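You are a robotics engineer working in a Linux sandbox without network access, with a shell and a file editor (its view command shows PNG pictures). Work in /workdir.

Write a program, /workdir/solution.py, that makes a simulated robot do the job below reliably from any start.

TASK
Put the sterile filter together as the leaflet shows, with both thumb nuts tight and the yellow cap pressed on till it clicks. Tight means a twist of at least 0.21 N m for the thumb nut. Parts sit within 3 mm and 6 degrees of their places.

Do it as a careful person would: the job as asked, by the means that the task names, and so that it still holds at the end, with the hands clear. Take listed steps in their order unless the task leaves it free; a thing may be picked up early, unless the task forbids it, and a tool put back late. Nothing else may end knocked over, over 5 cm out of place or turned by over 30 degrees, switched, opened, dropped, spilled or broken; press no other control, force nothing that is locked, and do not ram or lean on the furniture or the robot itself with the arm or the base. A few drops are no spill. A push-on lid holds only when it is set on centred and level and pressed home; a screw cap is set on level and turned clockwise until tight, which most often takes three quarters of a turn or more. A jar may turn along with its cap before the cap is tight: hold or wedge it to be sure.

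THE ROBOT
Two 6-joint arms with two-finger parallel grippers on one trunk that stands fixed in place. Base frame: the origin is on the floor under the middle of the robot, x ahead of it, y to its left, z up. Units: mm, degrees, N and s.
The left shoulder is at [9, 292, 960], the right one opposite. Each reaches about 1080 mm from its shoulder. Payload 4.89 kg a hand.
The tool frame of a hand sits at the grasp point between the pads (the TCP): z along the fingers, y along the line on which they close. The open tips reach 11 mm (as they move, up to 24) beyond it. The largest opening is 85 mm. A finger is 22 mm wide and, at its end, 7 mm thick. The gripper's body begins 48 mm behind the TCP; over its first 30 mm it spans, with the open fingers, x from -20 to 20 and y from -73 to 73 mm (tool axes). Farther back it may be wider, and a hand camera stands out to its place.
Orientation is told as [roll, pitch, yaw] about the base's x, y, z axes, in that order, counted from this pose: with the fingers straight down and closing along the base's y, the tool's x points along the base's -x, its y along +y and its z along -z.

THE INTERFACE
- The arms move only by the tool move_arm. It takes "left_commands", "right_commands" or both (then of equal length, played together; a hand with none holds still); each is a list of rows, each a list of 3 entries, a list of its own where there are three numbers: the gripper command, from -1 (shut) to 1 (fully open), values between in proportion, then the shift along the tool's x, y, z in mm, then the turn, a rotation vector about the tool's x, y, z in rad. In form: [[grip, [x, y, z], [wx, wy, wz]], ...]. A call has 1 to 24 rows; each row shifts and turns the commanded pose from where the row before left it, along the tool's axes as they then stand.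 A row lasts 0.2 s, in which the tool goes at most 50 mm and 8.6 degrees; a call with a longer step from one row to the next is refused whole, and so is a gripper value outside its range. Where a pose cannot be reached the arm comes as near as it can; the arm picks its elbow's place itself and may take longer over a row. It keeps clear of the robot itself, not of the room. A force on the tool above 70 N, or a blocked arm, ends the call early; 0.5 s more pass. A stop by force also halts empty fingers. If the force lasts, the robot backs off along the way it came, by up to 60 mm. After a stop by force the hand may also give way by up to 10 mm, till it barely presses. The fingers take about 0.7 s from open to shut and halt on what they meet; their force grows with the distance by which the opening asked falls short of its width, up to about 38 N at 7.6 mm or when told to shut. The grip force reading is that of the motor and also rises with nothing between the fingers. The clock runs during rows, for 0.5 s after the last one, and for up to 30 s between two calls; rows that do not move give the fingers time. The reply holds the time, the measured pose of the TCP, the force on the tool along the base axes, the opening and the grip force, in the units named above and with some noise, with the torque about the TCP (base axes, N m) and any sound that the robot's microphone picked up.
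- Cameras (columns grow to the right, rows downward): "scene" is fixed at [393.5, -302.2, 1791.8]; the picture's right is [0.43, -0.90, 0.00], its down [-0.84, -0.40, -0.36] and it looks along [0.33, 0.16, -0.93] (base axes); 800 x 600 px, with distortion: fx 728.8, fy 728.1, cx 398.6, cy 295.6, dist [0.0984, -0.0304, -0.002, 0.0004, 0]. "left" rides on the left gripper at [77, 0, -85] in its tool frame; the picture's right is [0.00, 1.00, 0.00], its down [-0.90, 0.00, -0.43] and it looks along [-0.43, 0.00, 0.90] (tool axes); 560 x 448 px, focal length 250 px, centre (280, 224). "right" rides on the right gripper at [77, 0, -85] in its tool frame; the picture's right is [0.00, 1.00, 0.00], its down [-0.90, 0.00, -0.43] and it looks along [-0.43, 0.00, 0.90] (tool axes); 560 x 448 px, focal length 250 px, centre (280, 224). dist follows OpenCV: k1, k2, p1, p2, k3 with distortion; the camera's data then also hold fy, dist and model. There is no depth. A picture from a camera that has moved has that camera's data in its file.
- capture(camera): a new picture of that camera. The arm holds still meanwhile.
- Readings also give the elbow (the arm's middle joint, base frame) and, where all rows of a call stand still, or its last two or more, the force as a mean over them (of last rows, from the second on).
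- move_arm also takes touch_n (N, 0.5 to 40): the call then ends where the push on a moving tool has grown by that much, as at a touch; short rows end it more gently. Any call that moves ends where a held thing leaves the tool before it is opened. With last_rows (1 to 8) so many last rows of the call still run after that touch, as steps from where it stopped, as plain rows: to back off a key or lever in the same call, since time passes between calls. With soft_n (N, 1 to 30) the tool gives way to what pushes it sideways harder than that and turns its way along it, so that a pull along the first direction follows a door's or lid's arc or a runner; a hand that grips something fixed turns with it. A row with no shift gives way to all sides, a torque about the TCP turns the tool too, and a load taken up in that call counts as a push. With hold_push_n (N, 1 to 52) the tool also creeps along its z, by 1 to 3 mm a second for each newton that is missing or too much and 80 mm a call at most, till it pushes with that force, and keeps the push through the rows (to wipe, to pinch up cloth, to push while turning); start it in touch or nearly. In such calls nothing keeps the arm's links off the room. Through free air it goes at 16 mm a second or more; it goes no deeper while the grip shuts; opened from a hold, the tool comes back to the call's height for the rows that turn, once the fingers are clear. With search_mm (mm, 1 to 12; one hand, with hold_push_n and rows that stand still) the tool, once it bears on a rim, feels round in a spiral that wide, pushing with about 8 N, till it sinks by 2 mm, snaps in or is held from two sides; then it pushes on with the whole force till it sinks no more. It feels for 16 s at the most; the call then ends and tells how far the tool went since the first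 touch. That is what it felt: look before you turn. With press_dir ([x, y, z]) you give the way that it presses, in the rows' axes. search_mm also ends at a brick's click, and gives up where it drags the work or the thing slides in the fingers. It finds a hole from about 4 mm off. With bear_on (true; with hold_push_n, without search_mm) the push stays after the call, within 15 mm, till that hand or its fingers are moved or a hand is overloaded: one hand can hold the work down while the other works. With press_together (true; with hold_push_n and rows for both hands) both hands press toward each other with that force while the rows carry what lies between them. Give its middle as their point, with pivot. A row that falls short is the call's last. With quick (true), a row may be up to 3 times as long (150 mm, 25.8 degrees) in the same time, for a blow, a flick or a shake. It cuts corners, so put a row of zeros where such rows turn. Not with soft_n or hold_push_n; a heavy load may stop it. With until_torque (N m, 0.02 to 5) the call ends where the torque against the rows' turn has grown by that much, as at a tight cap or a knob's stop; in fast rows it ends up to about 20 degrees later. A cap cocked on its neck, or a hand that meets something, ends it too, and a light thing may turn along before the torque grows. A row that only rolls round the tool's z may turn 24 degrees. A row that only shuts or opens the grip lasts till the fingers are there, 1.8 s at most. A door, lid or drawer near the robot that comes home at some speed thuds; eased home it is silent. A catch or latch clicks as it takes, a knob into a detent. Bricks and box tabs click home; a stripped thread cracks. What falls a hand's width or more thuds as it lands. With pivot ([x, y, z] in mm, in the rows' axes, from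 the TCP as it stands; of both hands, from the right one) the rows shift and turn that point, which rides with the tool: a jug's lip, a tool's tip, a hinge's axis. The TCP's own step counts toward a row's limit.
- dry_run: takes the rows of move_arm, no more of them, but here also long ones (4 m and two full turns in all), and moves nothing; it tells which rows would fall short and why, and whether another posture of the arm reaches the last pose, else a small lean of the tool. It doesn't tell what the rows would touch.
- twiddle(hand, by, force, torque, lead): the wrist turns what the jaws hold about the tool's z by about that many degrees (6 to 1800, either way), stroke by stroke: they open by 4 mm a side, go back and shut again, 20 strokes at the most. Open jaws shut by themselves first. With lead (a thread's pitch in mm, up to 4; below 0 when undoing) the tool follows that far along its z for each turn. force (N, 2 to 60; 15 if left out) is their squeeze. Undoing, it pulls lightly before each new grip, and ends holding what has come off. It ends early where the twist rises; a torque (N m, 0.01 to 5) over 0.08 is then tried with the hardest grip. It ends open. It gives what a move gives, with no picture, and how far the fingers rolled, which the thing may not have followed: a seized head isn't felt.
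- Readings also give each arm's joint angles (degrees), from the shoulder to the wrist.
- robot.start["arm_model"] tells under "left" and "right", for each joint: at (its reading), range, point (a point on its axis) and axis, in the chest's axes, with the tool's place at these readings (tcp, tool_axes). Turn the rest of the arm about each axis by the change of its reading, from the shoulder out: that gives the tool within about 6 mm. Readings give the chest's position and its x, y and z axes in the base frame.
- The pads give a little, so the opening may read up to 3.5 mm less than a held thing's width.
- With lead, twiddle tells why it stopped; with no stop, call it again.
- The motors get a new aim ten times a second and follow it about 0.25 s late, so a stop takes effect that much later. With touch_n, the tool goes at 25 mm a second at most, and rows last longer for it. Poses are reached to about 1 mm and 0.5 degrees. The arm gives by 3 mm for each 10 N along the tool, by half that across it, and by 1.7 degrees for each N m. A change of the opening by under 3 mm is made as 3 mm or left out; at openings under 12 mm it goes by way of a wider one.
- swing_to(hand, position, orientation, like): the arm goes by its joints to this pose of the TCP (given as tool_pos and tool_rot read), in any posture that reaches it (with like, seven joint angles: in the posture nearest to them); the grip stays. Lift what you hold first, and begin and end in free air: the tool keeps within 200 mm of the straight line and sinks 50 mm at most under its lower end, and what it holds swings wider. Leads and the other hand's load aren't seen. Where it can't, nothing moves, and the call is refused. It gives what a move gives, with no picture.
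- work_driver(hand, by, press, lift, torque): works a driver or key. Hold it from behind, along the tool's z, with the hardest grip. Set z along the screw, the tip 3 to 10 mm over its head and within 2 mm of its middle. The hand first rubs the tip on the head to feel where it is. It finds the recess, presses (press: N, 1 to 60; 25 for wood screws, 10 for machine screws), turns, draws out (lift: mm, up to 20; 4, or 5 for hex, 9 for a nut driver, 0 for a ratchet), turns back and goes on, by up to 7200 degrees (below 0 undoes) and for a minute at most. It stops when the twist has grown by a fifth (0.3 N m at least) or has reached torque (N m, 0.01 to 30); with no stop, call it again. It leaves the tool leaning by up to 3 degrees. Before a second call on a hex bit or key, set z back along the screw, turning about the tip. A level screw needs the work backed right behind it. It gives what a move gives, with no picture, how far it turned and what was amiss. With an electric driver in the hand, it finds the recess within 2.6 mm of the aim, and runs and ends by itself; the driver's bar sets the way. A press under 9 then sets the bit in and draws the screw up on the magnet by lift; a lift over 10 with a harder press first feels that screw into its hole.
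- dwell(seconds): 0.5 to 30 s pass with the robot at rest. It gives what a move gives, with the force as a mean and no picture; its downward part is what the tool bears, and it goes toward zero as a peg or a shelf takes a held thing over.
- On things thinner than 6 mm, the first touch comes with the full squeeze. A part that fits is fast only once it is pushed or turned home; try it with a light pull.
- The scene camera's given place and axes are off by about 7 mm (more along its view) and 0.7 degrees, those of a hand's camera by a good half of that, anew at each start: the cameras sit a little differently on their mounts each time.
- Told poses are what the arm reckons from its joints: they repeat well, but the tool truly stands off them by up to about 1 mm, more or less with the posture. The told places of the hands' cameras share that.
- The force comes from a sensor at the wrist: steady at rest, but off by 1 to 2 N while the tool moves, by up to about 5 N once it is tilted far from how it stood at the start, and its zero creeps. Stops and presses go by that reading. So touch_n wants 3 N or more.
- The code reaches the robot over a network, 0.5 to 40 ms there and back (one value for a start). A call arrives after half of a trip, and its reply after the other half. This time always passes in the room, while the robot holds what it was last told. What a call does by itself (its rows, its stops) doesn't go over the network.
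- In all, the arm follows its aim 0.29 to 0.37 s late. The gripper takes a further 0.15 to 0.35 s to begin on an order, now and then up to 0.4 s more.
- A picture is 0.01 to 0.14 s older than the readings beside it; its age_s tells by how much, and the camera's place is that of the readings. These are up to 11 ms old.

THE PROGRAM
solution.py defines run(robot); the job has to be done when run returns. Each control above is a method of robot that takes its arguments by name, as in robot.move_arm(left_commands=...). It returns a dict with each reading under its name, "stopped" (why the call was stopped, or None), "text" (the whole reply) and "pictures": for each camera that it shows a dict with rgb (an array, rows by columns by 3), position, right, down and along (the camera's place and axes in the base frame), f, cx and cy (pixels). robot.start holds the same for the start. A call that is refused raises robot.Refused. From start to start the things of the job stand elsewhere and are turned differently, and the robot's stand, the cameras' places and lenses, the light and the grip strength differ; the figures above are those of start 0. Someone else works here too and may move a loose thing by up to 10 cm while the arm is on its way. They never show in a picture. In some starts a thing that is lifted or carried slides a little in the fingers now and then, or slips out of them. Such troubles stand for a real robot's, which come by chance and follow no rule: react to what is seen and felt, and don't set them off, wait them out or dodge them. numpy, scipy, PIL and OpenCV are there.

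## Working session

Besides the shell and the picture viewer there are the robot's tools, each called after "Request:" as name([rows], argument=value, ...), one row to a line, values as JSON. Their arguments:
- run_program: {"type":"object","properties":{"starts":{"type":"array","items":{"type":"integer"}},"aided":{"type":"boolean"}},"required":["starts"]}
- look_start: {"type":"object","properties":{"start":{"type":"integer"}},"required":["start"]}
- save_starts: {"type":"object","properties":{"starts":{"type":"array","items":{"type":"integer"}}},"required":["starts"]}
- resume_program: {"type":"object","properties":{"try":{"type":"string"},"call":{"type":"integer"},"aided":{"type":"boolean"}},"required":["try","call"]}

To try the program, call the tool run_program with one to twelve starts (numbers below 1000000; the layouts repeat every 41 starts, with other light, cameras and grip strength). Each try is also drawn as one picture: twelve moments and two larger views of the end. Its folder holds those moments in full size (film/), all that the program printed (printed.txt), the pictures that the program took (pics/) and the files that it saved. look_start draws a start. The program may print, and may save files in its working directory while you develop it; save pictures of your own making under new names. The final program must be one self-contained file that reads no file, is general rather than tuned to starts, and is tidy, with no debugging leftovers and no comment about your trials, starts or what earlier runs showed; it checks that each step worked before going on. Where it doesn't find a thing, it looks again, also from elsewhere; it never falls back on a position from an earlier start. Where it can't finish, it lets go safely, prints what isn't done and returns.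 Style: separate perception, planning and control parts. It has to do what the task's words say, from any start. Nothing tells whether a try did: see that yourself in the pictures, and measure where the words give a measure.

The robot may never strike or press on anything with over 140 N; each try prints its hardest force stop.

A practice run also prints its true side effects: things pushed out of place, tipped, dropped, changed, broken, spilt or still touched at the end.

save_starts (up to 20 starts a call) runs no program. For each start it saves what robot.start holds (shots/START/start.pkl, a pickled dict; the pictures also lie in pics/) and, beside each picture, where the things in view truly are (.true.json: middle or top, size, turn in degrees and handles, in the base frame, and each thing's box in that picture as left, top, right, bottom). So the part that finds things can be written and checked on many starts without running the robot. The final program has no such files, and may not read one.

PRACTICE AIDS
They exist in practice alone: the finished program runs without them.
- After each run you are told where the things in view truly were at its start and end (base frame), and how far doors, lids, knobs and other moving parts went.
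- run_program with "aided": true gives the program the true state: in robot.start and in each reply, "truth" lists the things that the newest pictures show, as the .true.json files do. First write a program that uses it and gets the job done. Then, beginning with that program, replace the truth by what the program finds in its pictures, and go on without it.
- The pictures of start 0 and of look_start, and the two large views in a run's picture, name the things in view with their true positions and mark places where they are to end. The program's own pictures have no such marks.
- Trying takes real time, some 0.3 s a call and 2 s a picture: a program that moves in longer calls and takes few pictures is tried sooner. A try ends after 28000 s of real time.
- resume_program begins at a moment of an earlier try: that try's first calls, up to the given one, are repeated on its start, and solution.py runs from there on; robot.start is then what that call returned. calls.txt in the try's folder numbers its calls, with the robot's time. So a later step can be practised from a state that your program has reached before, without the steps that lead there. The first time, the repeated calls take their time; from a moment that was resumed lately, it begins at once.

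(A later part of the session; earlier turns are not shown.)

```bash
cd /workdir; sed -n 1,270p src/g_job.py
```

```text
# ======================================================================================
# The job
# ======================================================================================

NUT_TORQUE, LEAST_NUT_TORQUE = 0.32, 0.26
MOST_TRIES = 12


@dataclass
class Load:
    """A part in a hand."""
    part: Part
    grasp: Grasp
    frame: Frame        # in the tool frame


class Handler:
    """Moves the hands about the table, and finds, takes and puts down parts."""

    def __init__(self, robot):
        self.hands = {side: Hand(robot, side) for side in MIRROR}
        self.right, self.left = self.hands["right"], self.hands["left"]
        self.world = World()
        self.load = None

    # ---- getting about ----

    @property
    def carrier(self):
        return self.hands[self.load.grasp.side]

    def body(self, hand):
        balls = hand_balls(hand.opening)
        if self.load and hand is self.carrier:
            balls = np.r_[balls, part_balls(self.load.part.kind, self.load.frame)]
        return balls

    def follow(self, hand, way):
        for aim in way:
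            if effort(hand.aim, aim) > 2:
                hand.move(aim, 26.0 if self.load else 38.0)

    def travel(self, hand, goal):
        self.follow(hand, Space(self.world).route(hand.side, hand.aim, goal, self.body(hand)))

    def park(self, hand):
        if effort(hand.aim, PARKED[hand.side]) > 10:
            self.travel(hand, PARKED[hand.side])

    def use(self, side):
        """The hand of this side, with the other one out of its way."""
        self.park(self.left if side == "right" else self.right)
        return self.hands[side]

    def look_from(self, hand, aims, margin=25):
        """A view from each of these aims, or from as near to it as there is room."""
        for aim in aims:
            aim = Space(self.world).within_reach(hand.side, aim, self.body(hand), margin)
            if aim is not None:
                self.travel(self.use(hand.side), aim)
                yield hand.look()

    # ---- finding things ----

    def survey(self):
        """Maps the table, calibrates the cameras and finds the parts."""
        world, views = self.world, {}
        for hand, first in ((self.left, (600, 100, 1080, 0, -15)), (self.right, (600, -310, 1080, 0, -15))):
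            hand.move(np.array([min(hand.aim[0], first[0]), *first[1:3], 0, 0], float))
            hand.move(np.array(first, float))
            views[hand] = [hand.look()]
        world.map_table(views[self.left] + views[self.right])
        self.travel(self.left, lookouts(world, "left")[0])
        views[self.left].append(self.left.look())
        views[self.right] += self.look_from(self.right, lookouts(world, "right")[:2], 40)
        world.base.frame = world.sight(world.base, views[self.right][1:]) or self.search_base()
        close_views = self.calibrate_right()
        world.map_table(views[self.right] + close_views)
        for part in world.parts:
            part.frame = world.sight(part, views[self.right] + close_views[::4])
        world.calibrate_on_parts(views[self.left])
        world.map_table(views[self.right] + close_views + views[self.left])
        for part in world.parts:
            part.frame = part.frame or world.sight(part, views[self.left]) or self.search(part)
        dbg("table", world.low, world.high, world.height, self.right.camera.error, self.left.camera.error)
        dbg([(p.kind.name, p.frame.origin[:2].round(1).tolist()) for p in world.placed()])

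    def calibrate_right(self):
        """Finds the right camera's mounting error and the table's height from views of the base's drain."""
        world, hand = self.world, self.right
        for _ in range(3):
            views = list(self.look_from(hand, calibration_aims(world.base.frame), 28))
            if world.calibrate_on_base(views):
                aims = close_up_aims(Space(world), world.base.frame, self.body(hand), hand.aim)
                views += self.look_from(hand, aims, TRAVEL_MARGIN)
                if world.calibrate_on_base(views):
                    return views
            world.base.frame = self.search_base()
        raise Trouble("the camera could not be calibrated")

    def search(self, part):
        """The frame of a part that stands upright anywhere on the table, or None."""
        views = (view for hand in self.hands.values() for view in self.look_from(hand, lookouts(self.world, hand.side)))
        return next(filter(None, (self.world.sight(part, [view]) for view in views)), None)

    def search_base(self):
        frame = self.search(self.world.base)
        if frame is None:
            raise Trouble("the base is not to be found")
        return frame

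    def examine(self, part, place):
        """Looks from all sides for a part that lies any way up near this place. True if it is there."""
        world, space = self.world, Space(self.world)
        top = place + max(part.kind.length / 2 - 30, 0) * UP
        aims = {hand: aims_around(space, hand.side, top, hand_balls(85)) for hand in self.hands.values()}
        hand = self.right if len(aims[self.right]) >= min(3, len(aims[self.left])) else self.left
        hand.grip(85)
        views, part.frame = list(self.look_from(hand, aims[hand], TRAVEL_MARGIN)), None
        frame = find_pose(views, part.kind, place, world.solids()) if len(views) > 1 else None
        if frame is not None and world.has_room_for(part, frame):
            world.note_pose(part, frame)
        return part.frame is not None

    def find(self, part):
        """Finds a part whose place is unknown, however it lies."""
        world, views = self.world, []
        if not part.tumbled:
            part.frame = self.search(part)
            part.tumbled = part.frame is None
            if not part.tumbled:
                return
        self.locate_filter()
        for hand in self.hands.values():
            views += self.look_from(hand, lookouts(world, hand.side))
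            for view in views:
                world.track(view)
            if any(self.examine(part, place) for place in world.seek(part, views)):
                return
        raise Hopeless(f"the {part.kind.name} is not to be found")

    def locate_filter(self, part=None):
        """Measures where the filter stands now, in two views that also show this part of it. Returns the views."""
        world, hand = self.world, self.use("right")
        for _ in range(4):
            aims = plan_overlooks(world, (part or world.base).frame.origin, self.body(hand), hand.aim)
            views = list(self.look_from(hand, aims, TRAVEL_MARGIN))
            if world.follow_filter(views):
                return views
            world.move_filter(world.sight(world.base, views, world.base.frame) or self.search_base())
        raise Trouble("the base could not be measured")

    # ---- handling parts ----

    def approach(self, part, plan):
        """Brings a hand before a part, planning anew while it is seen elsewhere. Returns the grasp, or None."""
        world, hard_to_see = self.world, part.tumbled
        for _ in range(MOST_TRIES):
            grasp = plan(Space(world, part), part.kind, part.frame)
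            if grasp is None:
                return None
            hand, expected = self.use(grasp.side), part.frame
            hand.grip(grasp.opening)
            world.vain_grips.append(np.r_[expected.origin, grasp.aim[3:]])      # until it has worked
            self.travel(hand, grasp.before)
            if hard_to_see:
                return grasp
            view = hand.look()
            seen = world.sight(part, [view], expected)
            dbg("take", part.kind.name, grasp.side, grasp.aim, grasp.opening, expected.origin[:2], seen and seen.origin[:2])
            world.track(view, part)
            part.frame = seen or (self.search_base() if part is world.base else self.search(part))
            if part.frame is None:
                raise Trouble(f"the {part.kind.name} is gone")
            if displacement(part.kind, expected, part.frame) < 4:
                if seen:
                    return adapted(grasp, part.kind, expected, seen)
                hard_to_see = True
            world.vain_grips.pop()
        raise Trouble(f"the {part.kind.name} does not stay in one place")

    def close_in(self, grasp):
        """Goes in and grips, and returns the tool's frame. At a touch or a wrong width it backs out instead."""
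        hand = self.hands[grasp.side]
        if hand.move(grasp.aim, 5.0, touch_n=7):
            hand.move(shifted(hand.aim, 2 * UP), 2.0)
        else:
            hand.settle(grasp.aim, tolerance=0.6)
        if np.linalg.norm((hand.aim - grasp.aim)[:3]) < 4:
            tool, least = hand.frame, grasp.hold.width - grasp.hold.give
            with suppress(Dropped):
                hand.grip(least - 9)
                dbg("gripped", grasp.side, grasp.aim, grasp.tip_by, hand.opening, hand.reading("grasp_force"))
                if least - 4 < hand.opening < grasp.hold.width + 1.5:
                    self.world.vain_grips.clear()
                    return tool
            hand.grip(grasp.opening)
        hand.move(grasp.before)
        return None

    def take(self, part, plan):
        """Makes a part the load, gripped as the plan says. False if there is no such grasp."""
        grasp = self.approach(part, plan)
        if grasp is None:
            return False
        frame, part.frame = part.frame, None
        tool = self.close_in(grasp)
        if tool is None:
            part.tumbled = True
            raise Trouble(f"the {part.kind.name} could not be gripped")
        held = tool.inverse() @ frame
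        held.origin[1] -= held.outer(grasp.hold.height * UP)[1]     # the fingers centre it
        self.load = Load(part, grasp, held)
        return True

    def lift(self):
        hand = self.carrier
        hand.move(plan_lift(Space(self.world), hand.side, self.load.grasp.aim, self.body(hand)), 20.0)

    def let_go(self, opening, away):
        """Opens the fingers where the load stands and backs off to an aim."""
        hand, part = self.carrier, self.load.part
        frame, self.load = hand.frame @ self.load.frame, None
        if not part.fitted:
            part.frame = frame if part.tumbled else Frame.upright(*frame.origin[:2], self.world.height, frame.yaw)
        hand.grip(opening)
        hand.move(away, 20.0)

    def set_down(self, keep_off=0.0):
        """Puts the load on a free place, at least this far from the base."""
        hand, load, space = self.carrier, self.load, Space(self.world)
        there = plan_set_down(self.world, load.part, load.grasp, load.frame, keep_off)
        sag = self.world.height - lowest_point(load.part.kind, tool_frame(there.aim) @ load.frame)
        trip = hand.side, hand.aim, shifted(there.aim, (CARRY_HEIGHT + sag) * UP), self.body(hand)
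        self.follow(hand, space.low_route(*trip) or space.route(*trip))
        hand.move(shifted(there.aim, -6 * UP), 1.5, touch_n=4)
        self.let_go(there.opening, there.before)
        if load.part.tumbled:
            self.examine(load.part, load.part.frame.outer(load.part.kind.height / 2 * UP))
        self.world.vain_places = self.world.vain_places + [there.aim] if load.part.tumbled else []

    def fetch(self, part, keep_off=0.0):
        """Brings a part nearer, and nearer to upright."""
        if self.take(part, plan_fetch):
            self.lift()
            self.set_down(keep_off)
        else:
            self.rake(part)

    def rake(self, part):
        """Draws a part that cannot be gripped nearer under the shut fingertips."""
        world, kind, before = self.world, part.kind, part.frame
        grasp, shift = plan_rake(Space(world, part), kind, before)
        hand = self.use(grasp.side)
        hand.grip(0)
        self.travel(hand, grasp.before)
        seen = None if part.tumbled else world.sight(part, [hand.look()], before)
        if seen and displacement(kind, before, seen) > 4:
            part.frame = seen
            return
        part.frame = None
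        if not hand.move(grasp.aim, 5.0, touch_n=5):
            hand.move(shifted(grasp.aim, -kind.height / 2 * UP), 1.2, touch_n=5)
        dbg("rake", kind.name, grasp.side, grasp.aim, hand.aim, shift, hand.reading("force"), hand.reply["stopped"], seen and seen.origin)
        hand.move(shifted(hand.aim, shift), 4.0, hold_push_n=5, press_dir=(-UP @ hand.frame.axes).tolist())
        dbg("raked", hand.aim, hand.reading("force"), hand.reply["stopped"])
        hand.move(shifted(grasp.before, shift), 5.0, touch_n=10)
        if part.tumbled:
```

```bash
cd /workdir; sed -n 270,520p src/g_job.py
```

```text
        if part.tumbled:
            self.examine(part, before.outer(kind.height / 2 * UP) + shift)
        else:
            part.frame = world.sight(part, [hand.look()], Frame(shift) @ before)
        dbg("after rake", before.origin + shift, part.frame and part.frame.origin)

    def note_drop(self):
        """Counts the load as lying anywhere, and takes the empty hand away."""
        if self.load:
            hand, load, self.load = self.carrier, self.load, None
            load.part.tumbled = True
            hand.grip(load.grasp.hold.width + RELEASE_PLAY)
            hand.move(shifted(hand.aim, 40 * UP), 5.0, touch_n=10)

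    def give_up_load(self):
        """Lowers the load on the spot till it touches, and lets go."""
        self.carrier.move(np.r_[self.carrier.aim[:2], self.world.height, self.carrier.aim[3:]], 3.0, touch_n=5)
        self.note_drop()


class Job(Handler):
    """The steps of the leaflet."""

    in_doubt = False    # whether a trouble may have disturbed what is already fitted

    def draw_base_near(self, *clear_of):
        """Slides the base toward the robot till the right hand can stand over both studs, and away from points."""
        world, hand = self.world, self.right
        for _ in range(MOST_TRIES):
            if stands_well(world.base.frame, 1.5 if world.parts[0].fitted else 6, clear_of):
                return
            for part in world.parts:
                if part.frame is None:
                    self.find(part)
            shift, blockers = plan_base_shift(world, clear_of)
            if blockers:
                self.fetch(blockers[0], keep_off=np.linalg.norm(shift) + 35)
                continue
            grasp = self.approach(world.base, partial(plan_grasp, pitches=PITCHES))
            if grasp is None:
                break
            if self.close_in(grasp):
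                with suppress(Trouble):
                    hand.move(shifted(grasp.aim, shift), 4.0, touch_n=25)
                gone = (hand.aim - grasp.aim)[:3] * (1, 1, 0)
                world.move_filter(Frame(gone) @ world.base.frame)
                hand.grip(grasp.opening)
                hand.move(shifted(grasp.before, gone), 20.0)
            self.locate_filter()
        raise Hopeless("the base cannot be shifted")

    def retrieve(self, part):
        """Takes one step toward having a part where the right hand can take it upright."""
        if is_hemmed_in(self.world, part):
            part.tumbled = True
            self.draw_base_near(part.frame.origin)
            part.frame = None
        else:
            self.fetch(part)

    def bring_over_seat(self):
        """Lifts the load and carries it to just above its seat, watching how it sits in the fingers."""
        world, hand, load = self.world, self.right, self.load
        kind = load.part.kind
        gripped, well_seen = measure_held(hand.look(), kind, load.frame)
        self.lift()
        seating, way = plan_carry(world, load.part, load.frame, hand.aim)
        dbg("way", np.array([hand.aim] + way + seating.entry[1::2]).round().astype(int).tolist())
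        for stretch, way_back, most_slide in ((way, seating.entry[:1], 2), (seating.entry, seating.entry[::-1], HOVER)):
            self.follow(hand, stretch)
            view = hand.look()
            load.frame, borne_out = measure_held(view, kind, gripped)
            if well_seen and not borne_out:
                self.follow(hand, [shifted(aim, 25 * UP) for aim in way_back[1:]])
                self.give_up_load()
                raise Trouble(f"the {kind.name} is not seen as it was gripped")
            make_up = view.tool.axes @ (gripped.origin - load.frame.origin)
            if displacement(kind, gripped, load.frame) > most_slide:
                self.follow(hand, shifted(way_back, make_up))
                raise Trouble(f"the {kind.name} has slid in the fingers")
        if world.filter_has_moved(view, (view.tool @ load.frame).outer(load.part.shape()[0])):
            self.follow(hand, way_back)
            raise Trouble("the filter has been moved")
        if np.linalg.norm(make_up) > 1.5:
            seating.aim = shifted(seating.aim, make_up)
        hand.settle(np.r_[seating.aim[:2], seating.entry[-1][2:]], load.frame.origin)
        return seating

    def place(self):
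        """Sets the load on its seat."""
        hand, part = self.right, self.load.part
        seating = self.bring_over_seat()
        hand.move(shifted(seating.aim, -4 * UP), 1.2, touch_n=5)
        dbg("seat", part.kind.name, hand.aim - seating.aim, hand.reading("force"))
        lowest = hand.aim[2]
        for _ in range(2):
            if lowest - seating.aim[2] > 1.5:
                hand.feel_round(8)
                lowest = min(lowest, hand.aim[2])
                dbg("felt", hand.aim - seating.aim, hand.reply["stopped"])
                hand.move(np.r_[seating.aim[:2], hand.aim[2] + 0.5, seating.aim[3:]], 0.8, touch_n=5)
                dbg("centred", hand.aim - seating.aim, hand.reply["stopped"], hand.reading("force"))
        if lowest - seating.aim[2] > 2.8:
            self.follow(hand, seating.entry[::-1])
            raise Trouble(f"the {part.kind.name} does not go onto its seat")
        part.frame, part.fitted = self.world.seat(part) @ Frame(SEAT_TRAVEL.get(part.kind, 0) * UP), True
        self.let_go(self.load.grasp.hold.width + RELEASE_PLAY, seating.away)

    def inspect(self, part):
        """Checks from two sides that a part is on its seat. Returns how far it has yet to go down."""
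        world, views = self.world, self.locate_filter(part)
        frame, borne_out = fit_pose(views, part.kind, [part.frame] * 8, world.solids(part), 3.0, faces=(1,))
        world.note_pose(part, frame)
        if not (borne_out and part.fitted):
            part.frame, part.fitted, part.tumbled = None, False, True
            raise Trouble(f"the {part.kind.name} is not seen on its seat")
        return part.frame.origin[2] - world.seat(part).origin[2]

    def tighten(self, nut):
        """Screws down a nut that sits on its stud."""
        world, hand = self.world, self.use("right")
        aim = plan_fastening(world, nut, HOLDS[NUT][0].height - PAD_DEPTH + 1, NUT.width)
        home = aim[2] - (nut.frame.origin - world.seat(nut).origin)[2]
        hand.grip(NUT.width + 16)
        self.travel(hand, over_studs(world, aim))
        tight = False
        if not hand.move(aim, 5.0, touch_n=7):
            for degrees, torque in [(900, NUT_TORQUE)] * 3 + [(150, LEAST_NUT_TORQUE)]:
                hand.settle(np.r_[aim[:2], max(hand.aim[2], home), aim[3:]], tolerance=0.4)
                tight = hand.twiddle(degrees, torque)
                dbg("twiddle", hand.reply["stopped"], hand.reply.get("fingers rolled"), hand.aim - aim)
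                if tight:
                    break
        hand.move(over_studs(world, np.r_[hand.aim[:4], 0]), 20.0)
        if self.inspect(nut) > 3:
            self.loosen(nut)
            raise Trouble("the thumb nut has not gone down its thread")
        if not tight:
            raise Trouble("the thumb nut is not tight")

    def loosen(self, nut):
        """Backs a nut off its thread, so that it can be started again."""
        world, hand = self.world, self.right
        aim = plan_fastening(world, nut, HOLDS[NUT][0].height - PAD_DEPTH + 1, NUT.width)
        engaged = world.height + THREAD_START - nut.frame.origin[2]
        self.travel(hand, over_studs(world, aim))
        if not hand.move(aim, 5.0, touch_n=7):
            hand.twiddle(-360 * (engaged / THREAD_PITCH + 1), 2 * NUT_TORQUE)
            hand.grip(NUT.width + 16)
        hand.move(over_studs(world, np.r_[hand.aim[:4], 0]), 20.0)
        self.inspect(nut)

    def press(self, cap):
        """Presses the cap home with the shut fingertips."""
        world, hand = self.world, self.use("right")
        aim = plan_fastening(world, cap, CAP.height, 0)
        hand.grip(0)
        self.travel(hand, over_studs(world, aim))
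        for force in (26, 38):
            hand.settle(shifted(aim, 6 * UP), tolerance=0.5)
            hand.move(shifted(aim, -18 * UP), 0.8, touch_n=force)
            dbg("press", hand.aim - aim, hand.reading("force"), hand.sounds)
            if "snap" in hand.sounds:
                break
        hand.move(over_studs(world, aim), 20.0)
        hand.grip(85)
        self.inspect(cap)
        if "snap" not in hand.sounds:
            raise Trouble("the cap has not clicked")

    def fit(self, part):
        """Does the leaflet's step for a part, from wherever the part is."""
        for _ in range(MOST_TRIES):
            self.draw_base_near()
            if part.frame is None:
                self.find(part)
            if part.fitted:
                break
            if part.tumbled:
                self.retrieve(part)
            elif self.in_doubt:
                self.review_step_before(part)
            elif self.take(part, plan_grasp):
                self.right.sounds = ""
                self.place()
                self.inspect(part)
            else:
                self.retrieve(part)
        if not part.fitted:
            raise Trouble(f"the {part.kind.name} could not be stood within reach")
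        if part.kind is NUT:
            self.tighten(part)
        elif part.kind is CAP:
            self.press(part)

    def review_step_before(self, part):
        """Makes sure that a trouble with this part has not unseated the one before it."""
        for earlier in self.world.parts[:self.world.parts.index(part)][-1:]:
            if earlier.fitted:
                self.inspect(earlier)
            else:
                self.fit(earlier)
        self.in_doubt = False

    def persist(self, step):
        """Does a step, and after a trouble frees the hand, looks where the filter is and tries again."""
        dropped = False
        for attempt in range(MOST_TRIES):
            try:
                if dropped:
                    self.note_drop()
                elif self.load:
                    self.set_down()
                if attempt and self.right.camera.calibrated:
                    self.locate_filter()
                return step()
            except Trouble as trouble:
                print("Trying again:", trouble)
                dropped, self.in_doubt = isinstance(trouble, Dropped), True
        raise Hopeless("a step has failed again and again")

    def withdraw(self):
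        """Puts down what is held and takes both hands out of the way."""
        with suppress(Trouble):
            if self.load:
                self.set_down()
        with suppress(Trouble):
            if self.load:
                self.give_up_load()
        for hand in self.hands.values():
            with suppress(Trouble):
                self.park(hand)


def run(robot):
    job = Job(robot)
    to_do = list(job.world.parts)
    first_nut = to_do[ORDER.index(NUT)]
    to_do.insert(ORDER.index(CAP), first_nut)   # it is tried once more when the second one is tight
    try:
        job.persist(job.survey)
        while to_do:
            job.persist(partial(job.fit, to_do[0]))
            del to_do[0]
        print("The filter is assembled.")
    except Hopeless as reason:
        print(f"Stopped because {reason}. Not done:", ", ".join(part.kind.name for part in dict.fromkeys(to_do)))
    if job.world.low is not None:
        job.withdraw()
```

```bash
cd /workdir; sed -n 1,141p src/e_plan.py; sed -n 196,548p src/e_plan.py | cut -c1-160 | head -c 22000
```

```text
# ======================================================================================
# Planning. An aim is a pose of the TCP: (x, y, z, yaw, pitch).
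# ======================================================================================

SHOULDER = np.array([60.0, -420.0, 960.0])      # the right one; the left arm is its mirror image
UPPER_ARM, FOREARM, WRIST_OFFSET, WRIST_LINK, TOOL_LENGTH = 425.0, 392.0, 134.0, 100.0, 242.0
LONGEST_STRETCH, WRIST_RANGE = 804.0, 166.0
MIRROR = {"right": np.array([1, 1, 1]), "left": np.array([1, -1, 1])}
PARKED = {"right": np.array([500.0, -330, 1030, 0, 0]), "left": np.array([450.0, 330, 1070, 0, 0])}
TRAVEL_MARGIN, CARRY_MARGIN, WORK_MARGIN, EDGE_MARGIN = 14.0, 8.0, 2.5, 60.0
BALL_EXCESS = 6.0               # how far the balls that cover the hand may stand out from it
ARM_MARGIN = 35.0               # the extra room between the arm's links and the things on the table
HAND_ROOM = 40.0                # so far from the base, a hand can get at a part
STAND_OFF, CARRY_HEIGHT, HOVER, RELEASE_PLAY = 58.0, 18.0, 10.0, 11.0
OVER_STUDS = STUD_HEIGHT + 52   # the height of the TCP at which the fingers are clear of the whole filter


def tool_axes(aims):
    return Rotation.from_euler("ZY", np.asarray(aims)[..., 3:], degrees=True).as_matrix() * (-1, 1, -1)


def tool_frame(aim):
    return Frame(np.array(aim[:3], float), tool_axes(aim))


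def shifted(aim, shift):
    return aim + np.r_[shift, 0, 0]


def backed_off(aims, distance=STAND_OFF):
    return aims - distance * tool_axes(aims)[..., 2] @ np.eye(3, 5)


def toward_shoulder(side, aim):
    way = (SHOULDER * MIRROR[side] - aim[:3]) * (1, 1, 0)
    return way / np.linalg.norm(way)


def effort(a, b):
    """About how far any point of the hand travels between two aims."""
    return np.linalg.norm((b - a) * (1, 1, 1, 1.5, 3), axis=-1)


def along(way):
    """Closely spaced aims on the straight lines between these."""
    return np.concatenate([np.linspace(a, b, int(effort(a, b) / 10) + 2) for a, b in zip(way, way[1:])])


def arm_balls(side, aims):
    """Balls (x, y, z, radius) that cover the arm at each aim, and whether the arm reaches it."""
    axes = tool_axes(aims) * MIRROR[side][:, None]
    fingers = axes[:, :, 2]
    wrist = aims[:, :3] * MIRROR[side] - TOOL_LENGTH * fingers - SHOULDER
    spread = np.maximum(np.hypot(wrist[:, 0], wrist[:, 1]), WRIST_OFFSET)
    heading = np.arctan2(wrist[:, 1], wrist[:, 0]) - np.arcsin(WRIST_OFFSET / spread)
    ahead = np.c_[np.cos(heading), np.sin(heading), 0 * heading]
    across = np.cross(UP, ahead)
    link = np.cross(fingers, across)
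    link /= np.linalg.norm(link, axis=1, keepdims=True)
    end = wrist - WRIST_LINK * link - WRIST_OFFSET * across
    stretch = np.linalg.norm(end, axis=1, keepdims=True)
    span = (stretch ** 2 + UPPER_ARM ** 2 - FOREARM ** 2) / (2 * stretch)
    rise = np.sqrt(np.maximum(UPPER_ARM ** 2 - span ** 2, 0))
    elbow = (span * end + rise * np.cross(end, across)) / stretch
    balls = [(elbow + 138 * across, 72), (elbow, 68), (end - 15 * across, 41), (end + 65 * across, 45),
             (wrist - 115 * link, 45), (wrist - 55 * link, 45)]
    balls += [(elbow + (end - elbow) * share + 7 * across, 50) for share in np.arange(1, 8) / 8]
    balls = np.stack([np.c_[(centre + SHOULDER) * MIRROR[side], np.full(len(aims), radius)]
                      for centre, radius in balls], axis=1)
    roll_ok = -(axes[:, :, 0] * link).sum(axis=1) > np.cos(np.radians(WRIST_RANGE))
    roll_ok &= abs(np.degrees(heading) - aims[:, 3] * MIRROR[side][1]) < WRIST_RANGE
    return balls, (stretch[:, 0] < LONGEST_STRETCH) & (stretch[:, 0] > 250) & roll_ok


def hand_balls(opening):
    """Balls (x, y, z, radius) that cover the hand, in the tool frame."""
    tip, half = fingertip_reach(opening), opening / 2
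    finger = [(x, half + 3.5, tip - 4, 4) for x in (-7.5, 0, 7.5)]
    finger += [(x, half + 7, tip - back, 7) for x in (-5, 5) for back in (13, 23, 33)]
    finger += [(x, half + 17, tip - 53, 15) for x in (-5, 5)]
    finger += [(0, half * 0.5 + 31, -62, 21), (0, 42, -82, 22), (0, 14, -72, 23)]
    body = [(81, 0, -100, 25), (52, 0, -108, 16), (-38, 0, -102, 23), (0, 0, -118, 39), (0, 0, -145, 40)]
    body += [(0, 0, z, 44) for z in (-175, -205, -235, -265)]
    return np.r_[finger, np.array(finger) * (1, -1, 1, 1), body]


def part_balls(kind, frame):
    """Points round a part's body, as balls without radius."""
    corners = polygon(kind)
    edges = zip(corners, np.roll(corners, -1, axis=0))
    rim = np.concatenate([np.linspace(a, b, int(np.linalg.norm(b - a) / 12) + 1, endpoint=False) for a, b in edges])
    points = frame.outer(prism(rim, 0, kind.height))
    return np.c_[points, np.zeros(len(points))]


class Space:
    """The free space between the things on the table, the two walls and the neighbouring bench."""

    def __init__(self, world, *without):
        self.floor, self.low, self.high, self.vain_grips = world.height, world.low, world.high, world.vain_grips
        (front, right), (back, left) = world.low, world.high
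        room = [box_corners((-900, 2000), (right - 900, right - 18), (0, 2500)),
                box_corners((back + 18, back + 900), (-1500, 1500), (0, 2500)),
                box_corners((-900, front - 45), (right - 900, right + 5), (0, 2500)),
                box_corners((front - 400, back), (left + 80, left + 900), (0, self.floor + 70)),
                box_corners((front - 400, back), (left + 200, left + 900), (0, self.floor + 150)),
                leaflet_corners(Frame.upright(front + 12, left + 95 + LEAFLET_WIDTH / 2, self.floor + 5))]
        things = world.solids(*without) + (world.round_the_cup() if world.base in without else [])
        self.room, self.things = list(map(bounding_planes, room)), list(map(bounding_planes, things))

    def gap(self, balls, round_things=0.0):
        """The distance from each ball to the nearest solid, with the things on the table grown by a margin."""
        points = np.c_[balls[..., :3].reshape(-1, 3), np.ones(balls[..., 0].size)].T
        distances = [(faces @ points).max(axis=0) for faces in self.room]
        distances += [(faces @ points).max(axis=0) - round_things for faces in self.things]
        return np.min(distances, axis=0).reshape(balls.shape[:-1]) - balls[..., 3]

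    def clearance(self, side, aims, body):
        """The room left round the arm and the body's balls at each aim; -inf where it is out of reach."""
        aims = np.atleast_2d(aims)
        arm, possible = arm_balls(side, aims)
        centres = body[:, :3] @ tool_axes(aims).transpose(0, 2, 1) + aims[:, None, :3]
        hand = np.dstack([centres, np.tile(body[:, 3], (len(aims), 1))])
        possible &= (hand[..., 2] - hand[..., 3]).min(axis=1) > self.floor - 0.5
        room = np.full(len(aims), -np.inf)
        if possible.any():
            arm_room = self.gap(arm[possible], ARM_MARGIN).min(axis=1)
            arm_room -= BALL_EXCESS * (arm_room < 0)    # unlike the hand's, the arm's balls have nothing to spare
            room[possible] = np.minimum(arm_room, self.gap(hand[possible]).min(axis=1))
        return room

    def within_reach(self, side, aim, body, margin):
        """The aim, drawn toward the robot as far as is needed to leave this margin; or None."""
        ways = (toward_shoulder(side, aim), np.array([0, 1, 0]) * MIRROR[side])
        shifts = sorted(itertools.product(range(0, 200, 10), range(0, 120, 20)), key=sum)
        aims = np.array([shifted(aim, np.dot(shift, ways)) for shift in shifts])
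        good = np.flatnonzero(self.clearance(side, aims, body) > margin)
        return aims[good[0]] if len(good) else None


@dataclass(frozen=True)
class Hold:
    """Where the fingers take a part."""
    width: float
    height: float       # over the part's underside, of the point of the pads that lies PAD_DEPTH from their tips
    any_yaw: bool = True
    give: float = 0.0   # by how much narrower the part may become as it turns between the closing fingers


PAD_DEPTH, WIDEST_HOLD = 6.0, 67.0
PITCHES = np.arange(-51, 52, 3)
RAKE_PITCHES, RAKE_YAWS, RAKE_LENGTH = np.arange(-51, -11, 3), np.arange(-35, 36, 5), 70.0
STEEPEST_SET_DOWN = -45.5   # beyond this pitch the camera meets the table
# The first hold is the one for fitting the part; a second one serves only to fetch it.
HOLDS = {BASE: [Hold(2 * CUP_RADIUS, 30)], DISC: [Hold(46, 10.5)], RING: [Hold(56, 8.5)], BARREL: [Hold(56, 27)],
         SEAL: [Hold(54, 11)], PLATE: [Hold(56, 7.5, any_yaw=False), Hold(9, 23.5)], NUT: [Hold(30, 10)],
         CAP: [Hold(20, 10)]}


@dataclass
class Grasp:
    side: str
    hold: Hold
    aim: np.ndarray
    before: np.ndarray      # the aim from which the hand goes straight in
    opening: float
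    merit: float
    tip_by: float = 0.0     # the change of pitch before the part is set down


def grasp_aims(kind, hold, frame, turns):
    """For rows of (yaw, pitch), the aims at which the pads lie on a part's axis, clear of what it lies on."""
    turns = np.atleast_2d(turns)
    lean = np.radians(abs(turns[:, 1]))
    pad_points = np.tile(frame.outer(hold.height * UP), (len(turns), 1))
    lowest = lowest_point(kind, frame) + 1.5 + 12 * np.sin(lean) + PAD_DEPTH * np.cos(lean)
    pad_points[:, 2] = np.maximum(pad_points[:, 2], lowest)
    return backed_off(np.c_[pad_points, turns], fingertip_reach(hold.width) - PAD_DEPTH)


def half_turns(yaw):
    return wrapped(yaw, 180) + np.array([-180, 0, 180])


def plan_grasp(space, kind, frame, side="right", hold=None, pitches=(0,), yaws=None, usual=(0, 0), margin=WORK_MARGIN):
    """The roomiest way for a hand to come down on a part at this frame, near the usual (yaw, pitch); or None."""
    hold, rise = hold or HOLDS[kind][0], STUD_HEIGHT if kind is BASE else STAND_OFF
    if yaws is None:
        yaws = np.arange(-200, 201, 5.0) if hold.any_yaw else half_turns(frame.yaw)
    every_aim = grasp_aims(kind, hold, frame, list(itertools.product(yaws, pitches)))
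    every_aim = every_aim[arm_balls(side, shifted(every_aim, CARRY_HEIGHT * UP))[1]]
    for vain in space.vain_grips:
        if np.linalg.norm(vain[:3] - frame.origin) < 4:
            every_aim = every_aim[np.linalg.norm(every_aim[:, 3:] - vain[3:], axis=1) > 18]
    grasps = []
    for play in (18, 8) if len(every_aim) else ():
        body = hand_balls(hold.width + play)
        room_there = space.clearance(side, every_aim, body)
        aims, room_there = every_aim[room_there >= margin], room_there[room_there >= margin]
        if not len(aims):
            continue
        approaches = [shifted(aims, rise * UP)]
        if any(pitches):
            ahead = np.cross(tool_axes(aims)[..., 1], UP)
            approaches += [backed_off(aims, rise), approaches[0] - rise / 2 * ahead[:, :1] * ahead @ np.eye(3, 5)]
        for befores in approaches:
            steps = np.linspace(aims, befores, int(rise / 19) + 1)[1:]
            room = np.min([space.clearance(side, step, body) for step in steps] + [room_there], axis=0)
            merit = np.minimum(room, 18) + 0.6 * play - abs(aims[:, 3:] - usual) @ (0.02, 0.25) - 100 * (room < margin)
            best = merit.argmax()
            if room[best] >= margin:
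                grasps.append(Grasp(side, hold, aims[best], befores[best], hold.width + play, merit[best]))
    return max(grasps, key=lambda grasp: grasp.merit, default=None)


def adapted(grasp, kind, planned, frame):
    """The grasp for a part that has turned out to lie at this frame, near the planned one."""
    turned = 0 if grasp.hold.any_yaw else wrapped(frame.yaw - planned.yaw, 180)
    aim = grasp_aims(kind, grasp.hold, frame, grasp.aim[3:] + (turned, 0))[0]
    return replace(grasp, aim=aim, before=grasp.before + aim - grasp.aim)


@dataclass
class Seating:
    """How the right hand brings a part onto the filter."""
    aim: np.ndarray     # with the part at rest
    away: np.ndarray    # to which the empty hand rises
    entry: list         # from low beside the base, up and across to just over the seat


def fall_risk(world, foot, hover):
    """A cost for the harm that a load could come to if it fell while it is raised at one aim and taken to another."""
    base, (*way, rise) = world.base.frame, (foot - hover)[:3] * (1, 1, -1)
    exposure = np.linalg.norm(way)
    lengthwise, sideways = way @ base.axes[:2, :2]
    falls = base.axes @ ((0, np.sign(sideways), 0) if abs(sideways) > 0.3 * exposure else (np.sign(lengthwise), 0, 0))
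    runway = (world.to_open_edges(base.origin) / np.maximum(falls[:2] * (-1, 1), 0.1)).min()
    return 9 * exposure + max(400 - runway, 0) + 0.11 * rise ** 2 * np.exp(-world.to_open_edges(foot).min() / 100)


def plan_seatings(world, part, held, start):
    """Ways to seat a part that is held like this, the safest first."""
    space, kind, base = Space(world, part), part.kind, world.base.frame
    width = HOLDS[kind][0].width
    load = part_balls(kind, held)
    body = np.r_[hand_balls(width), load]
    rest = world.seat(part).outer([0, 0, SEAT_TRAVEL.get(kind, 0)])
    yaws = wrapped(base.yaw + held.yaw, 180) + np.arange(-180, 181, 10 if kind.is_round else 180)
    bearings, distances = circle(1, 0, 24) @ base.axes.T, np.arange(30, 170, 4)
    options = []
    for yaw in yaws[abs(yaws) < 200]:
        aim = np.r_[rest - tool_axes([0, 0, 0, yaw, 0]) @ held.origin, yaw, 0]
        away = over_studs(world, aim)
        room = space.clearance("right", along([aim, away]), hand_balls(width + RELEASE_PLAY)).min()
        if room < 0.5:
            continue
        hover = shifted(aim, (LEAD_IN[kind] + HOVER + kind.height / 7) * UP)
        rims = base.inner(tool_frame(aim).outer(load[:, :3]) + distances[:, None, None] * bearings[:, None, None])
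        nearest = distances[(depth_outside(BASE, rims).min(axis=2) > CARRY_MARGIN + 2).argmax(axis=1)]
        shifts = np.concatenate([bearings * (nearest[:, None] + extra) for extra in (0, 12, 25, 45)])
        feet = np.array([shifted(np.r_[aim[:2], start[2], aim[3:]], shift) for shift in shifts])
        feet = feet[world.to_open_edges(feet).min(axis=1) > 20]
        feet = feet[space.clearance("right", feet, body) > CARRY_MARGIN]
        for foot, extra in itertools.product(feet, (0, 25, 60, 110)):
            over = shifted(hover, extra * UP)
            cost = fall_risk(world, foot, over) + 12 * extra + effort(start, foot) + 40 * max(5 - room, 0)
            options.append((cost, Seating(aim, away, [foot, np.r_[foot[:2], over[2:]], over, hover])))
    return (seating for _, seating in sorted(options, key=lambda option: option[0])
            if space.clearance("right", along(seating.entry), body).min() > 3)


def over_studs(world, aim):
    return np.r_[aim[:2], world.height + OVER_STUDS, aim[3:]]


def plan_carry(world, part, held, start):
    """The best seating for the right hand's load, and the way to where its entry begins."""
    space = Space(world, part)
    body = np.r_[hand_balls(HOLDS[part.kind][0].width), part_balls(part.kind, held)]
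    seatings = list(itertools.islice(plan_seatings(world, part, held, start), 6))
    if not seatings:
        raise Trouble(f"there is no room to fit the {part.kind.name}")
    for seating in seatings:
        way = space.low_route("right", start, seating.entry[0], body)
        if way:
            return seating, way
    return seatings[0], space.route("right", start, seatings[0].entry[0], body)


def lean_of(frame, yaw):
    """By how much a part's axis leans toward this yaw, counted like a pitch."""
    ahead, _, up = frame.axes[:, 2] @ about_z(yaw)
    return np.degrees(np.arctan2(ahead, up))


def hold_across(kind, frame, yaw):
    """A hold on the middle of a part, however it lies, for a hand at this yaw."""
    width = np.ptp(frame.outer(edge_model(kind)[0]) @ about_z(yaw)[:, 1])
    return Hold(width, kind.height / 2, give=max(width - kind.height, 0))


def handlings(kind, frame, righting):
    """Ways to handle a part, as (hold, yaws, tip_by): those that bring it nearer to upright, or else just move it."""
    axis = frame.axes[:, 2]
    holds = HOLDS[kind] if axis[2] > -0.3 else HOLDS[kind][:1]
    if abs(axis[2]) > 0.98:
        return list(itertools.product(holds, [None], (-90, 90) if righting and axis[2] < 0 else (0,)))
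    ways = []
    for hold in holds:
        ahead = axis if hold.any_yaw else np.cross(frame.axes[:, 1], UP)
        for yaw in half_turns(np.degrees(np.arctan2(ahead[1], ahead[0]))):
            square_on = hold.any_yaw or abs(frame.axes[2, 1]) < 0.25
            lean = lean_of(frame, yaw)
            wanted = 90 * (np.sign(lean) * (abs(lean) > 97) if righting else np.round(lean / 90))
            ways.append((hold if square_on else hold_across(kind, frame, yaw), [yaw], np.clip(wanted - lean, -96, 96)))
    if not righting:
        ways += [(hold_across(kind, frame, yaw), half_turns(yaw), 0) for yaw in ways[0][1] + np.arange(15, 180, 15)]
    return [way for way in ways if way[0].width < WIDEST_HOLD]


def plan_handling(space, kind, frame, righting=True, margin=WORK_MARGIN):
    """The best grasp by either hand, leaning as need be, or None."""
    grasps = []
    for side, (hold, yaws, tip_by) in itertools.product(MIRROR, handlings(kind, frame, righting)):
        pitches = [pitch for pitch in PITCHES if STEEPEST_SET_DOWN < pitch + tip_by <= PITCHES[-1] or not tip_by]
        grasp = plan_grasp(space, kind, frame, side, hold, pitches, yaws, (0, -tip_by / 2), margin)
        if grasp:
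            grasp.tip_by = tip_by
            grasp.merit += 3 * (side == "right") + 6 * (hold is HOLDS[kind][0])
            grasps.append(grasp)
    return max(grasps, key=lambda grasp: grasp.merit, default=None)


def plan_fetch(space, kind, frame):
    """A grasp for a part that the right hand cannot take upright, or None."""
    choices = ((True, WORK_MARGIN), (False, WORK_MARGIN), (False, -1), (False, -BALL_EXCESS))
    return next(filter(None, (plan_handling(space, kind, frame, *choice) for choice in choices)), None)


def plan_rake(space, kind, frame):
    """How shut fingertips are laid on a part far back on the table, and the shift by which they draw it nearer."""
    rim = part_balls(kind, frame)
    top = np.r_[rim[:, :2].mean(axis=0), rim[:, 2].max()] + (PAD_DEPTH, 0, 0)   # leaning tips touch with their heels
    spots = top + np.r_[[(0, 0, 0)], circle(kind.width / 2 - 5, 0, 8)[2:7]]
    grasps = (plan_grasp(space, kind, Frame(point), side, Hold(0, 0), RAKE_PITCHES, RAKE_YAWS, margin=margin)
              for margin, point, side in itertools.product((WORK_MARGIN, -1), spots, MIRROR))
    grasp = next(filter(None, grasps), None)
    if grasp is None or rim[:, 2].min() > space.floor + 3 or top[0] < space.low[0] + 3 * RAKE_LENGTH:
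        raise Hopeless(f"the {kind.name} lies where no hand can get at it")
    body = np.r_[hand_balls(0), part_balls(kind, tool_frame(grasp.aim).inverse() @ frame)]
    shifts = [about_z(bearing) @ (-RAKE_LENGTH, 0, 0) for bearing in (0, -20, 20, -40, 40)]
    room = [space.clearance(grasp.side, along([grasp.aim, shifted(grasp.aim, shift)])[2:], body).min()
            for shift in shifts]
    return grasp, shifts[np.minimum(room, CARRY_MARGIN).argmax()]


def plan_lift(space, side, aim, body):
    """The aim to which a load is raised: just off the table, or clear of what it lay among."""
    aims = np.array([shifted(aim, rise * UP) for rise in np.arange(CARRY_HEIGHT, 130, 6)])
    return aims[(space.clearance(side, aims, body) > -1).argmax()]


def free_places(world, space, kind, attitudes, start, keep_off):
    """Frames in which a part may rest on the table, with the index of their attitude; near and roomy ones first."""
    base = world.base.frame
    places = plan_grid(world.low + 45, world.high - 45, 20).reshape(-1, 2)
    detour = np.linalg.norm(places - start[:2], axis=1) + 0.7 * np.linalg.norm(places - base.origin[:2], axis=1)
    detour += sum(60 * (np.linalg.norm(places - vain[:2], axis=1) < 80) for vain in world.vain_places)
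    choices = sorted((far + 2400 / room, room, *place) for far, place in zip(detour, places) for room in (35, 20, 8))
    for (_, room, *place), (index, axes) in itertools.product(choices, enumerate(attitudes)):
        frame = Frame(np.r_[place, 0] - axes[:, 2] * kind.height / 2, axes)
        frame.origin[2] += world.height - lowest_point(kind, frame)
        rim = part_balls(kind, frame)
        on_table = (rim[:, :2] > world.low + 12).all() and (rim[:, :2] < world.high - 12).all()
        if on_table and space.gap(rim).min() > room and depth_outside(BASE, base.inner(rim[:, :3])).min() > keep_off:
            yield index, frame


def plan_set_down(world, part, taken, held, keep_off):
    """The grasp with which a held part is put down where it can next be taken upright, or tipped further."""
    space, kind, pitch = Space(world, part), part.kind, taken.aim[4] + taken.tip_by
    yaws = sorted(taken.aim[3] + np.arange(-360, 361, 45), key=lambda yaw: abs(yaw) + abs(yaw - taken.aim[3]))[:8]
    attitudes = [tool_axes([0, 0, 0, yaw, pitch]) @ held.axes for yaw in yaws]
    upright = attitudes[0][2, 2] > 0.9
    any_yaw = upright and kind.is_round
    for index, frame in free_places(world, space, kind, [np.eye(3)] if any_yaw else attitudes, taken.aim, keep_off):
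        nearby = [Frame(frame.origin + shift, frame.axes) for shift in ((20, 15, 0), (0, -15, 0), (0, 0, 0))]
        if upright and not all(plan_grasp(space, kind, near) for near in nearby):
            continue
        grasp = plan_grasp(space, kind, frame, taken.side, taken.hold, [pitch], None if any_yaw else [yaws[index]],
                           usual=(taken.aim[3], pitch))
        if grasp and (upright or all(plan_handling(space, kind, near) for near in nearby)):
            return grasp
    raise Trouble(f"there is no free place for the {kind.name}")


def plan_fastening(world, part, fingertip_height, opening):
    """An upright aim on the axis of a fitted part, with the fingertips this high over its underside."""
    place = part.frame.outer((fingertip_height + fingertip_reach(opening)) * UP)
    aims = np.array([np.r_[place, yaw, 0] for yaw in (0, 15, -15, 30, -30, 45, -45)])
    above = [over_studs(world, aim) for aim in aims]
    room = Space(world, part, world.base, world.plate).clearance("right", above, hand_balls(opening))
    return aims[np.minimum(room, TRAVEL_MARGIN).argmax()]


def stands_well(base, spare, clear_of=()):
    """Whether the right hand can stand upright over both studs and has room at these points, with some to spare."""
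    aims = [np.r_[base.outer([x, 0, OVER_STUDS]) + (spare, 0, 0), 0, 0] for x in (-STUD_OFFSET, STUD_OFFSET)]
    has_room = all(depth_outside(BASE, base.inner(point)) > HAND_ROOM + spare for point in clear_of)
    return has_room and arm_balls("right", np.array(aims))[1].all()


def is_hemmed_in(world, part):
    """Whether a part lies close behind the base and is hard to get at there."""
    base, place = world.base.frame, part.frame.origin
    behind = (base.origin - place) @ toward_shoulder("right", place) > 30
    close = 0 < depth_outside(BASE, base.inner(place)) < HAND_ROOM
    return behind and close and (len(world.vain_grips) > 1 or not plan_fetch(Space(world, part), part.kind, part.frame))


def plan_base_shift(world, clear_of):
    """The least shift after which the base stands well, and the parts that lie in its way."""
    base = world.base.frame
    fixed = [bounding_planes(solid) for solid in world.solids(*world.placed())]
    options = []
    for bearing in range(-60, 61, 10):
        shifts = np.outer(range(6, 300, 3), about_z(bearing) @ toward_shoulder("right", base.origin))
        shift = next((shift for shift in shifts if stands_well(Frame(shift) @ base, 12, clear_of)), None)
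        if shift is None:
            continue
        rims = part_balls(BASE, base)[:, :3] + np.linspace(shifts[0] * 2 / 3, shift, 8)[:, None]
        if all(height_over(planes, rims).min() > 3 for planes in fixed) and (rims[..., :2] > world.low).all():
            gaps = {part: depth_outside(part.kind, part.frame.inner(rims)).min(axis=1) for part in world.loose()}
            blockers = [part for part, gap in gaps.items() if gap.min() < min(22, gap[0])]
            options.append((np.linalg.norm(shift) + 12 * len(blockers), shift, blockers))
    if not options:
        raise Hopeless("there is no room to shift the base")
    return min(options, key=lambda option: option[0])[1:]


def plan_overlooks(world, target, body, now):
    """Two aims that show a point of the filter from different sides, and as much as can be of the base."""
    choices = np.array(list(itertools.product(range(-180, 181, 15), (0, -12, -24), (0, 25, 50, 77))))
    aims = np.c_[np.tile(np.r_[target[:2], world.height + STUD_HEIGHT + 55], (len(choices), 1)), choices[:, :2]]
    to_eye = tool_axes(aims) @ CAMERA_PLACE
    aims[:, :2] += (tool_axes(aims)[:, :, 0] * choices[:, 2:] - to_eye)[:, :2]
    eyes = aims[:, :3] + to_eye
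    covered = np.maximum(65 - abs(world.base.frame.inner(eyes)[:, 1]), 0) if world.plate.fitted else choices[:, 2] / 4
    alone = np.where(Space(world).clearance("right", aims, body) > TRAVEL_MARGIN, 4 * covered, np.inf)
    apart = np.linalg.norm((eyes[:, None] - eyes)[..., :2], axis=2)
    costs = (alone + effort(now, aims))[:, None] + alone + effort(aims[:, None], aims) + 6 * np.maximum(75 - apart, 0)
    if np.isinf(costs.min()):
        raise Trouble("there is no room to look at the filter")
    return aims[list(np.unravel_index(costs.argmin(), costs.shape))]


def lookouts(world, side):
    """Aims from which a hand's camera overlooks the table, the most telling ones first."""
    (front, right), left, z = world.low, world.high[1], world.height + 305
    if side == "left":
        return np.array([(front + 130, left - 110, z, 0, -8), (front + 230, left - 90, z, 0, -20)])
    return np.array([(front + 140, right + 245, z, 0, -8), (front + 140, right + 430, z, 0, -8),
                     (front + 250, right + 230, z, -25, -20), (front + 170, right + 530, z - 60, 70, -10),
                     (front + 200, right + 300, z - 60, -90, 0), (front + 60, right + 400, z - 60, 0, 0)])


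def calibration_aims(base):
    """Aims that show the base from many sides and in many parts of the picture."""
    around = [(-10, 0, 275, -135, 0), (0, -70, 205, -90, 0), (-20, 60, 205, -70, -20), (-50, 100, 205, 0, -12),
              (55, 0, 205, 0, 0), (-50, -100, 205, 0, -12), (-20, -60, 205, 70, -20), (0, 70, 205, 90, 0),
              (-10, 0, 275, 135, 0)]
    return [shifted(np.array(aim, float), base.origin) for aim in around]


def close_up_aims(space, base, body, now):
    """Up to two aims low over the base's cup that show it from opposite sides, the nearer one first."""
    yaws = wrapped(base.yaw, 180) + np.add.outer([-180, 0, 180], [-30, -15, 0, 15, 30]).ravel()
    aims = np.array([np.r_[base.origin + 110 * UP, yaw, 0] for yaw in yaws])
    aims = aims[space.clearance("right", aims, body) > TRAVEL_MARGIN]
    return min(itertools.permutations(aims, 2), default=(),
               key=lambda pair: abs(abs(pair[0][3] - pair[1][3]) - 180) + 0.1 * abs(pair[0][3] - now[3]))


def aims_around(space, side, target, body):
    """Aims from which the camera sees a point from all sides, each as low as there is room."""
    aims = []
    for yaw in (-140, -70, 0, 70, 140):
        options = np.array([np.r_[target - back * about_z(yaw + swing)[:, 0] + height * UP, yaw + swing, pitch]
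                            for height in (90, 130, 170, 220) for back in (0.4 * height, 0, -50)
                            for swing in (0, -20, 20) for pitch in (0, -15)])
        aims += list(options[space.clearance(side, options, body) > TRAVEL_MARGIN + 2][:1])
    return aims
```

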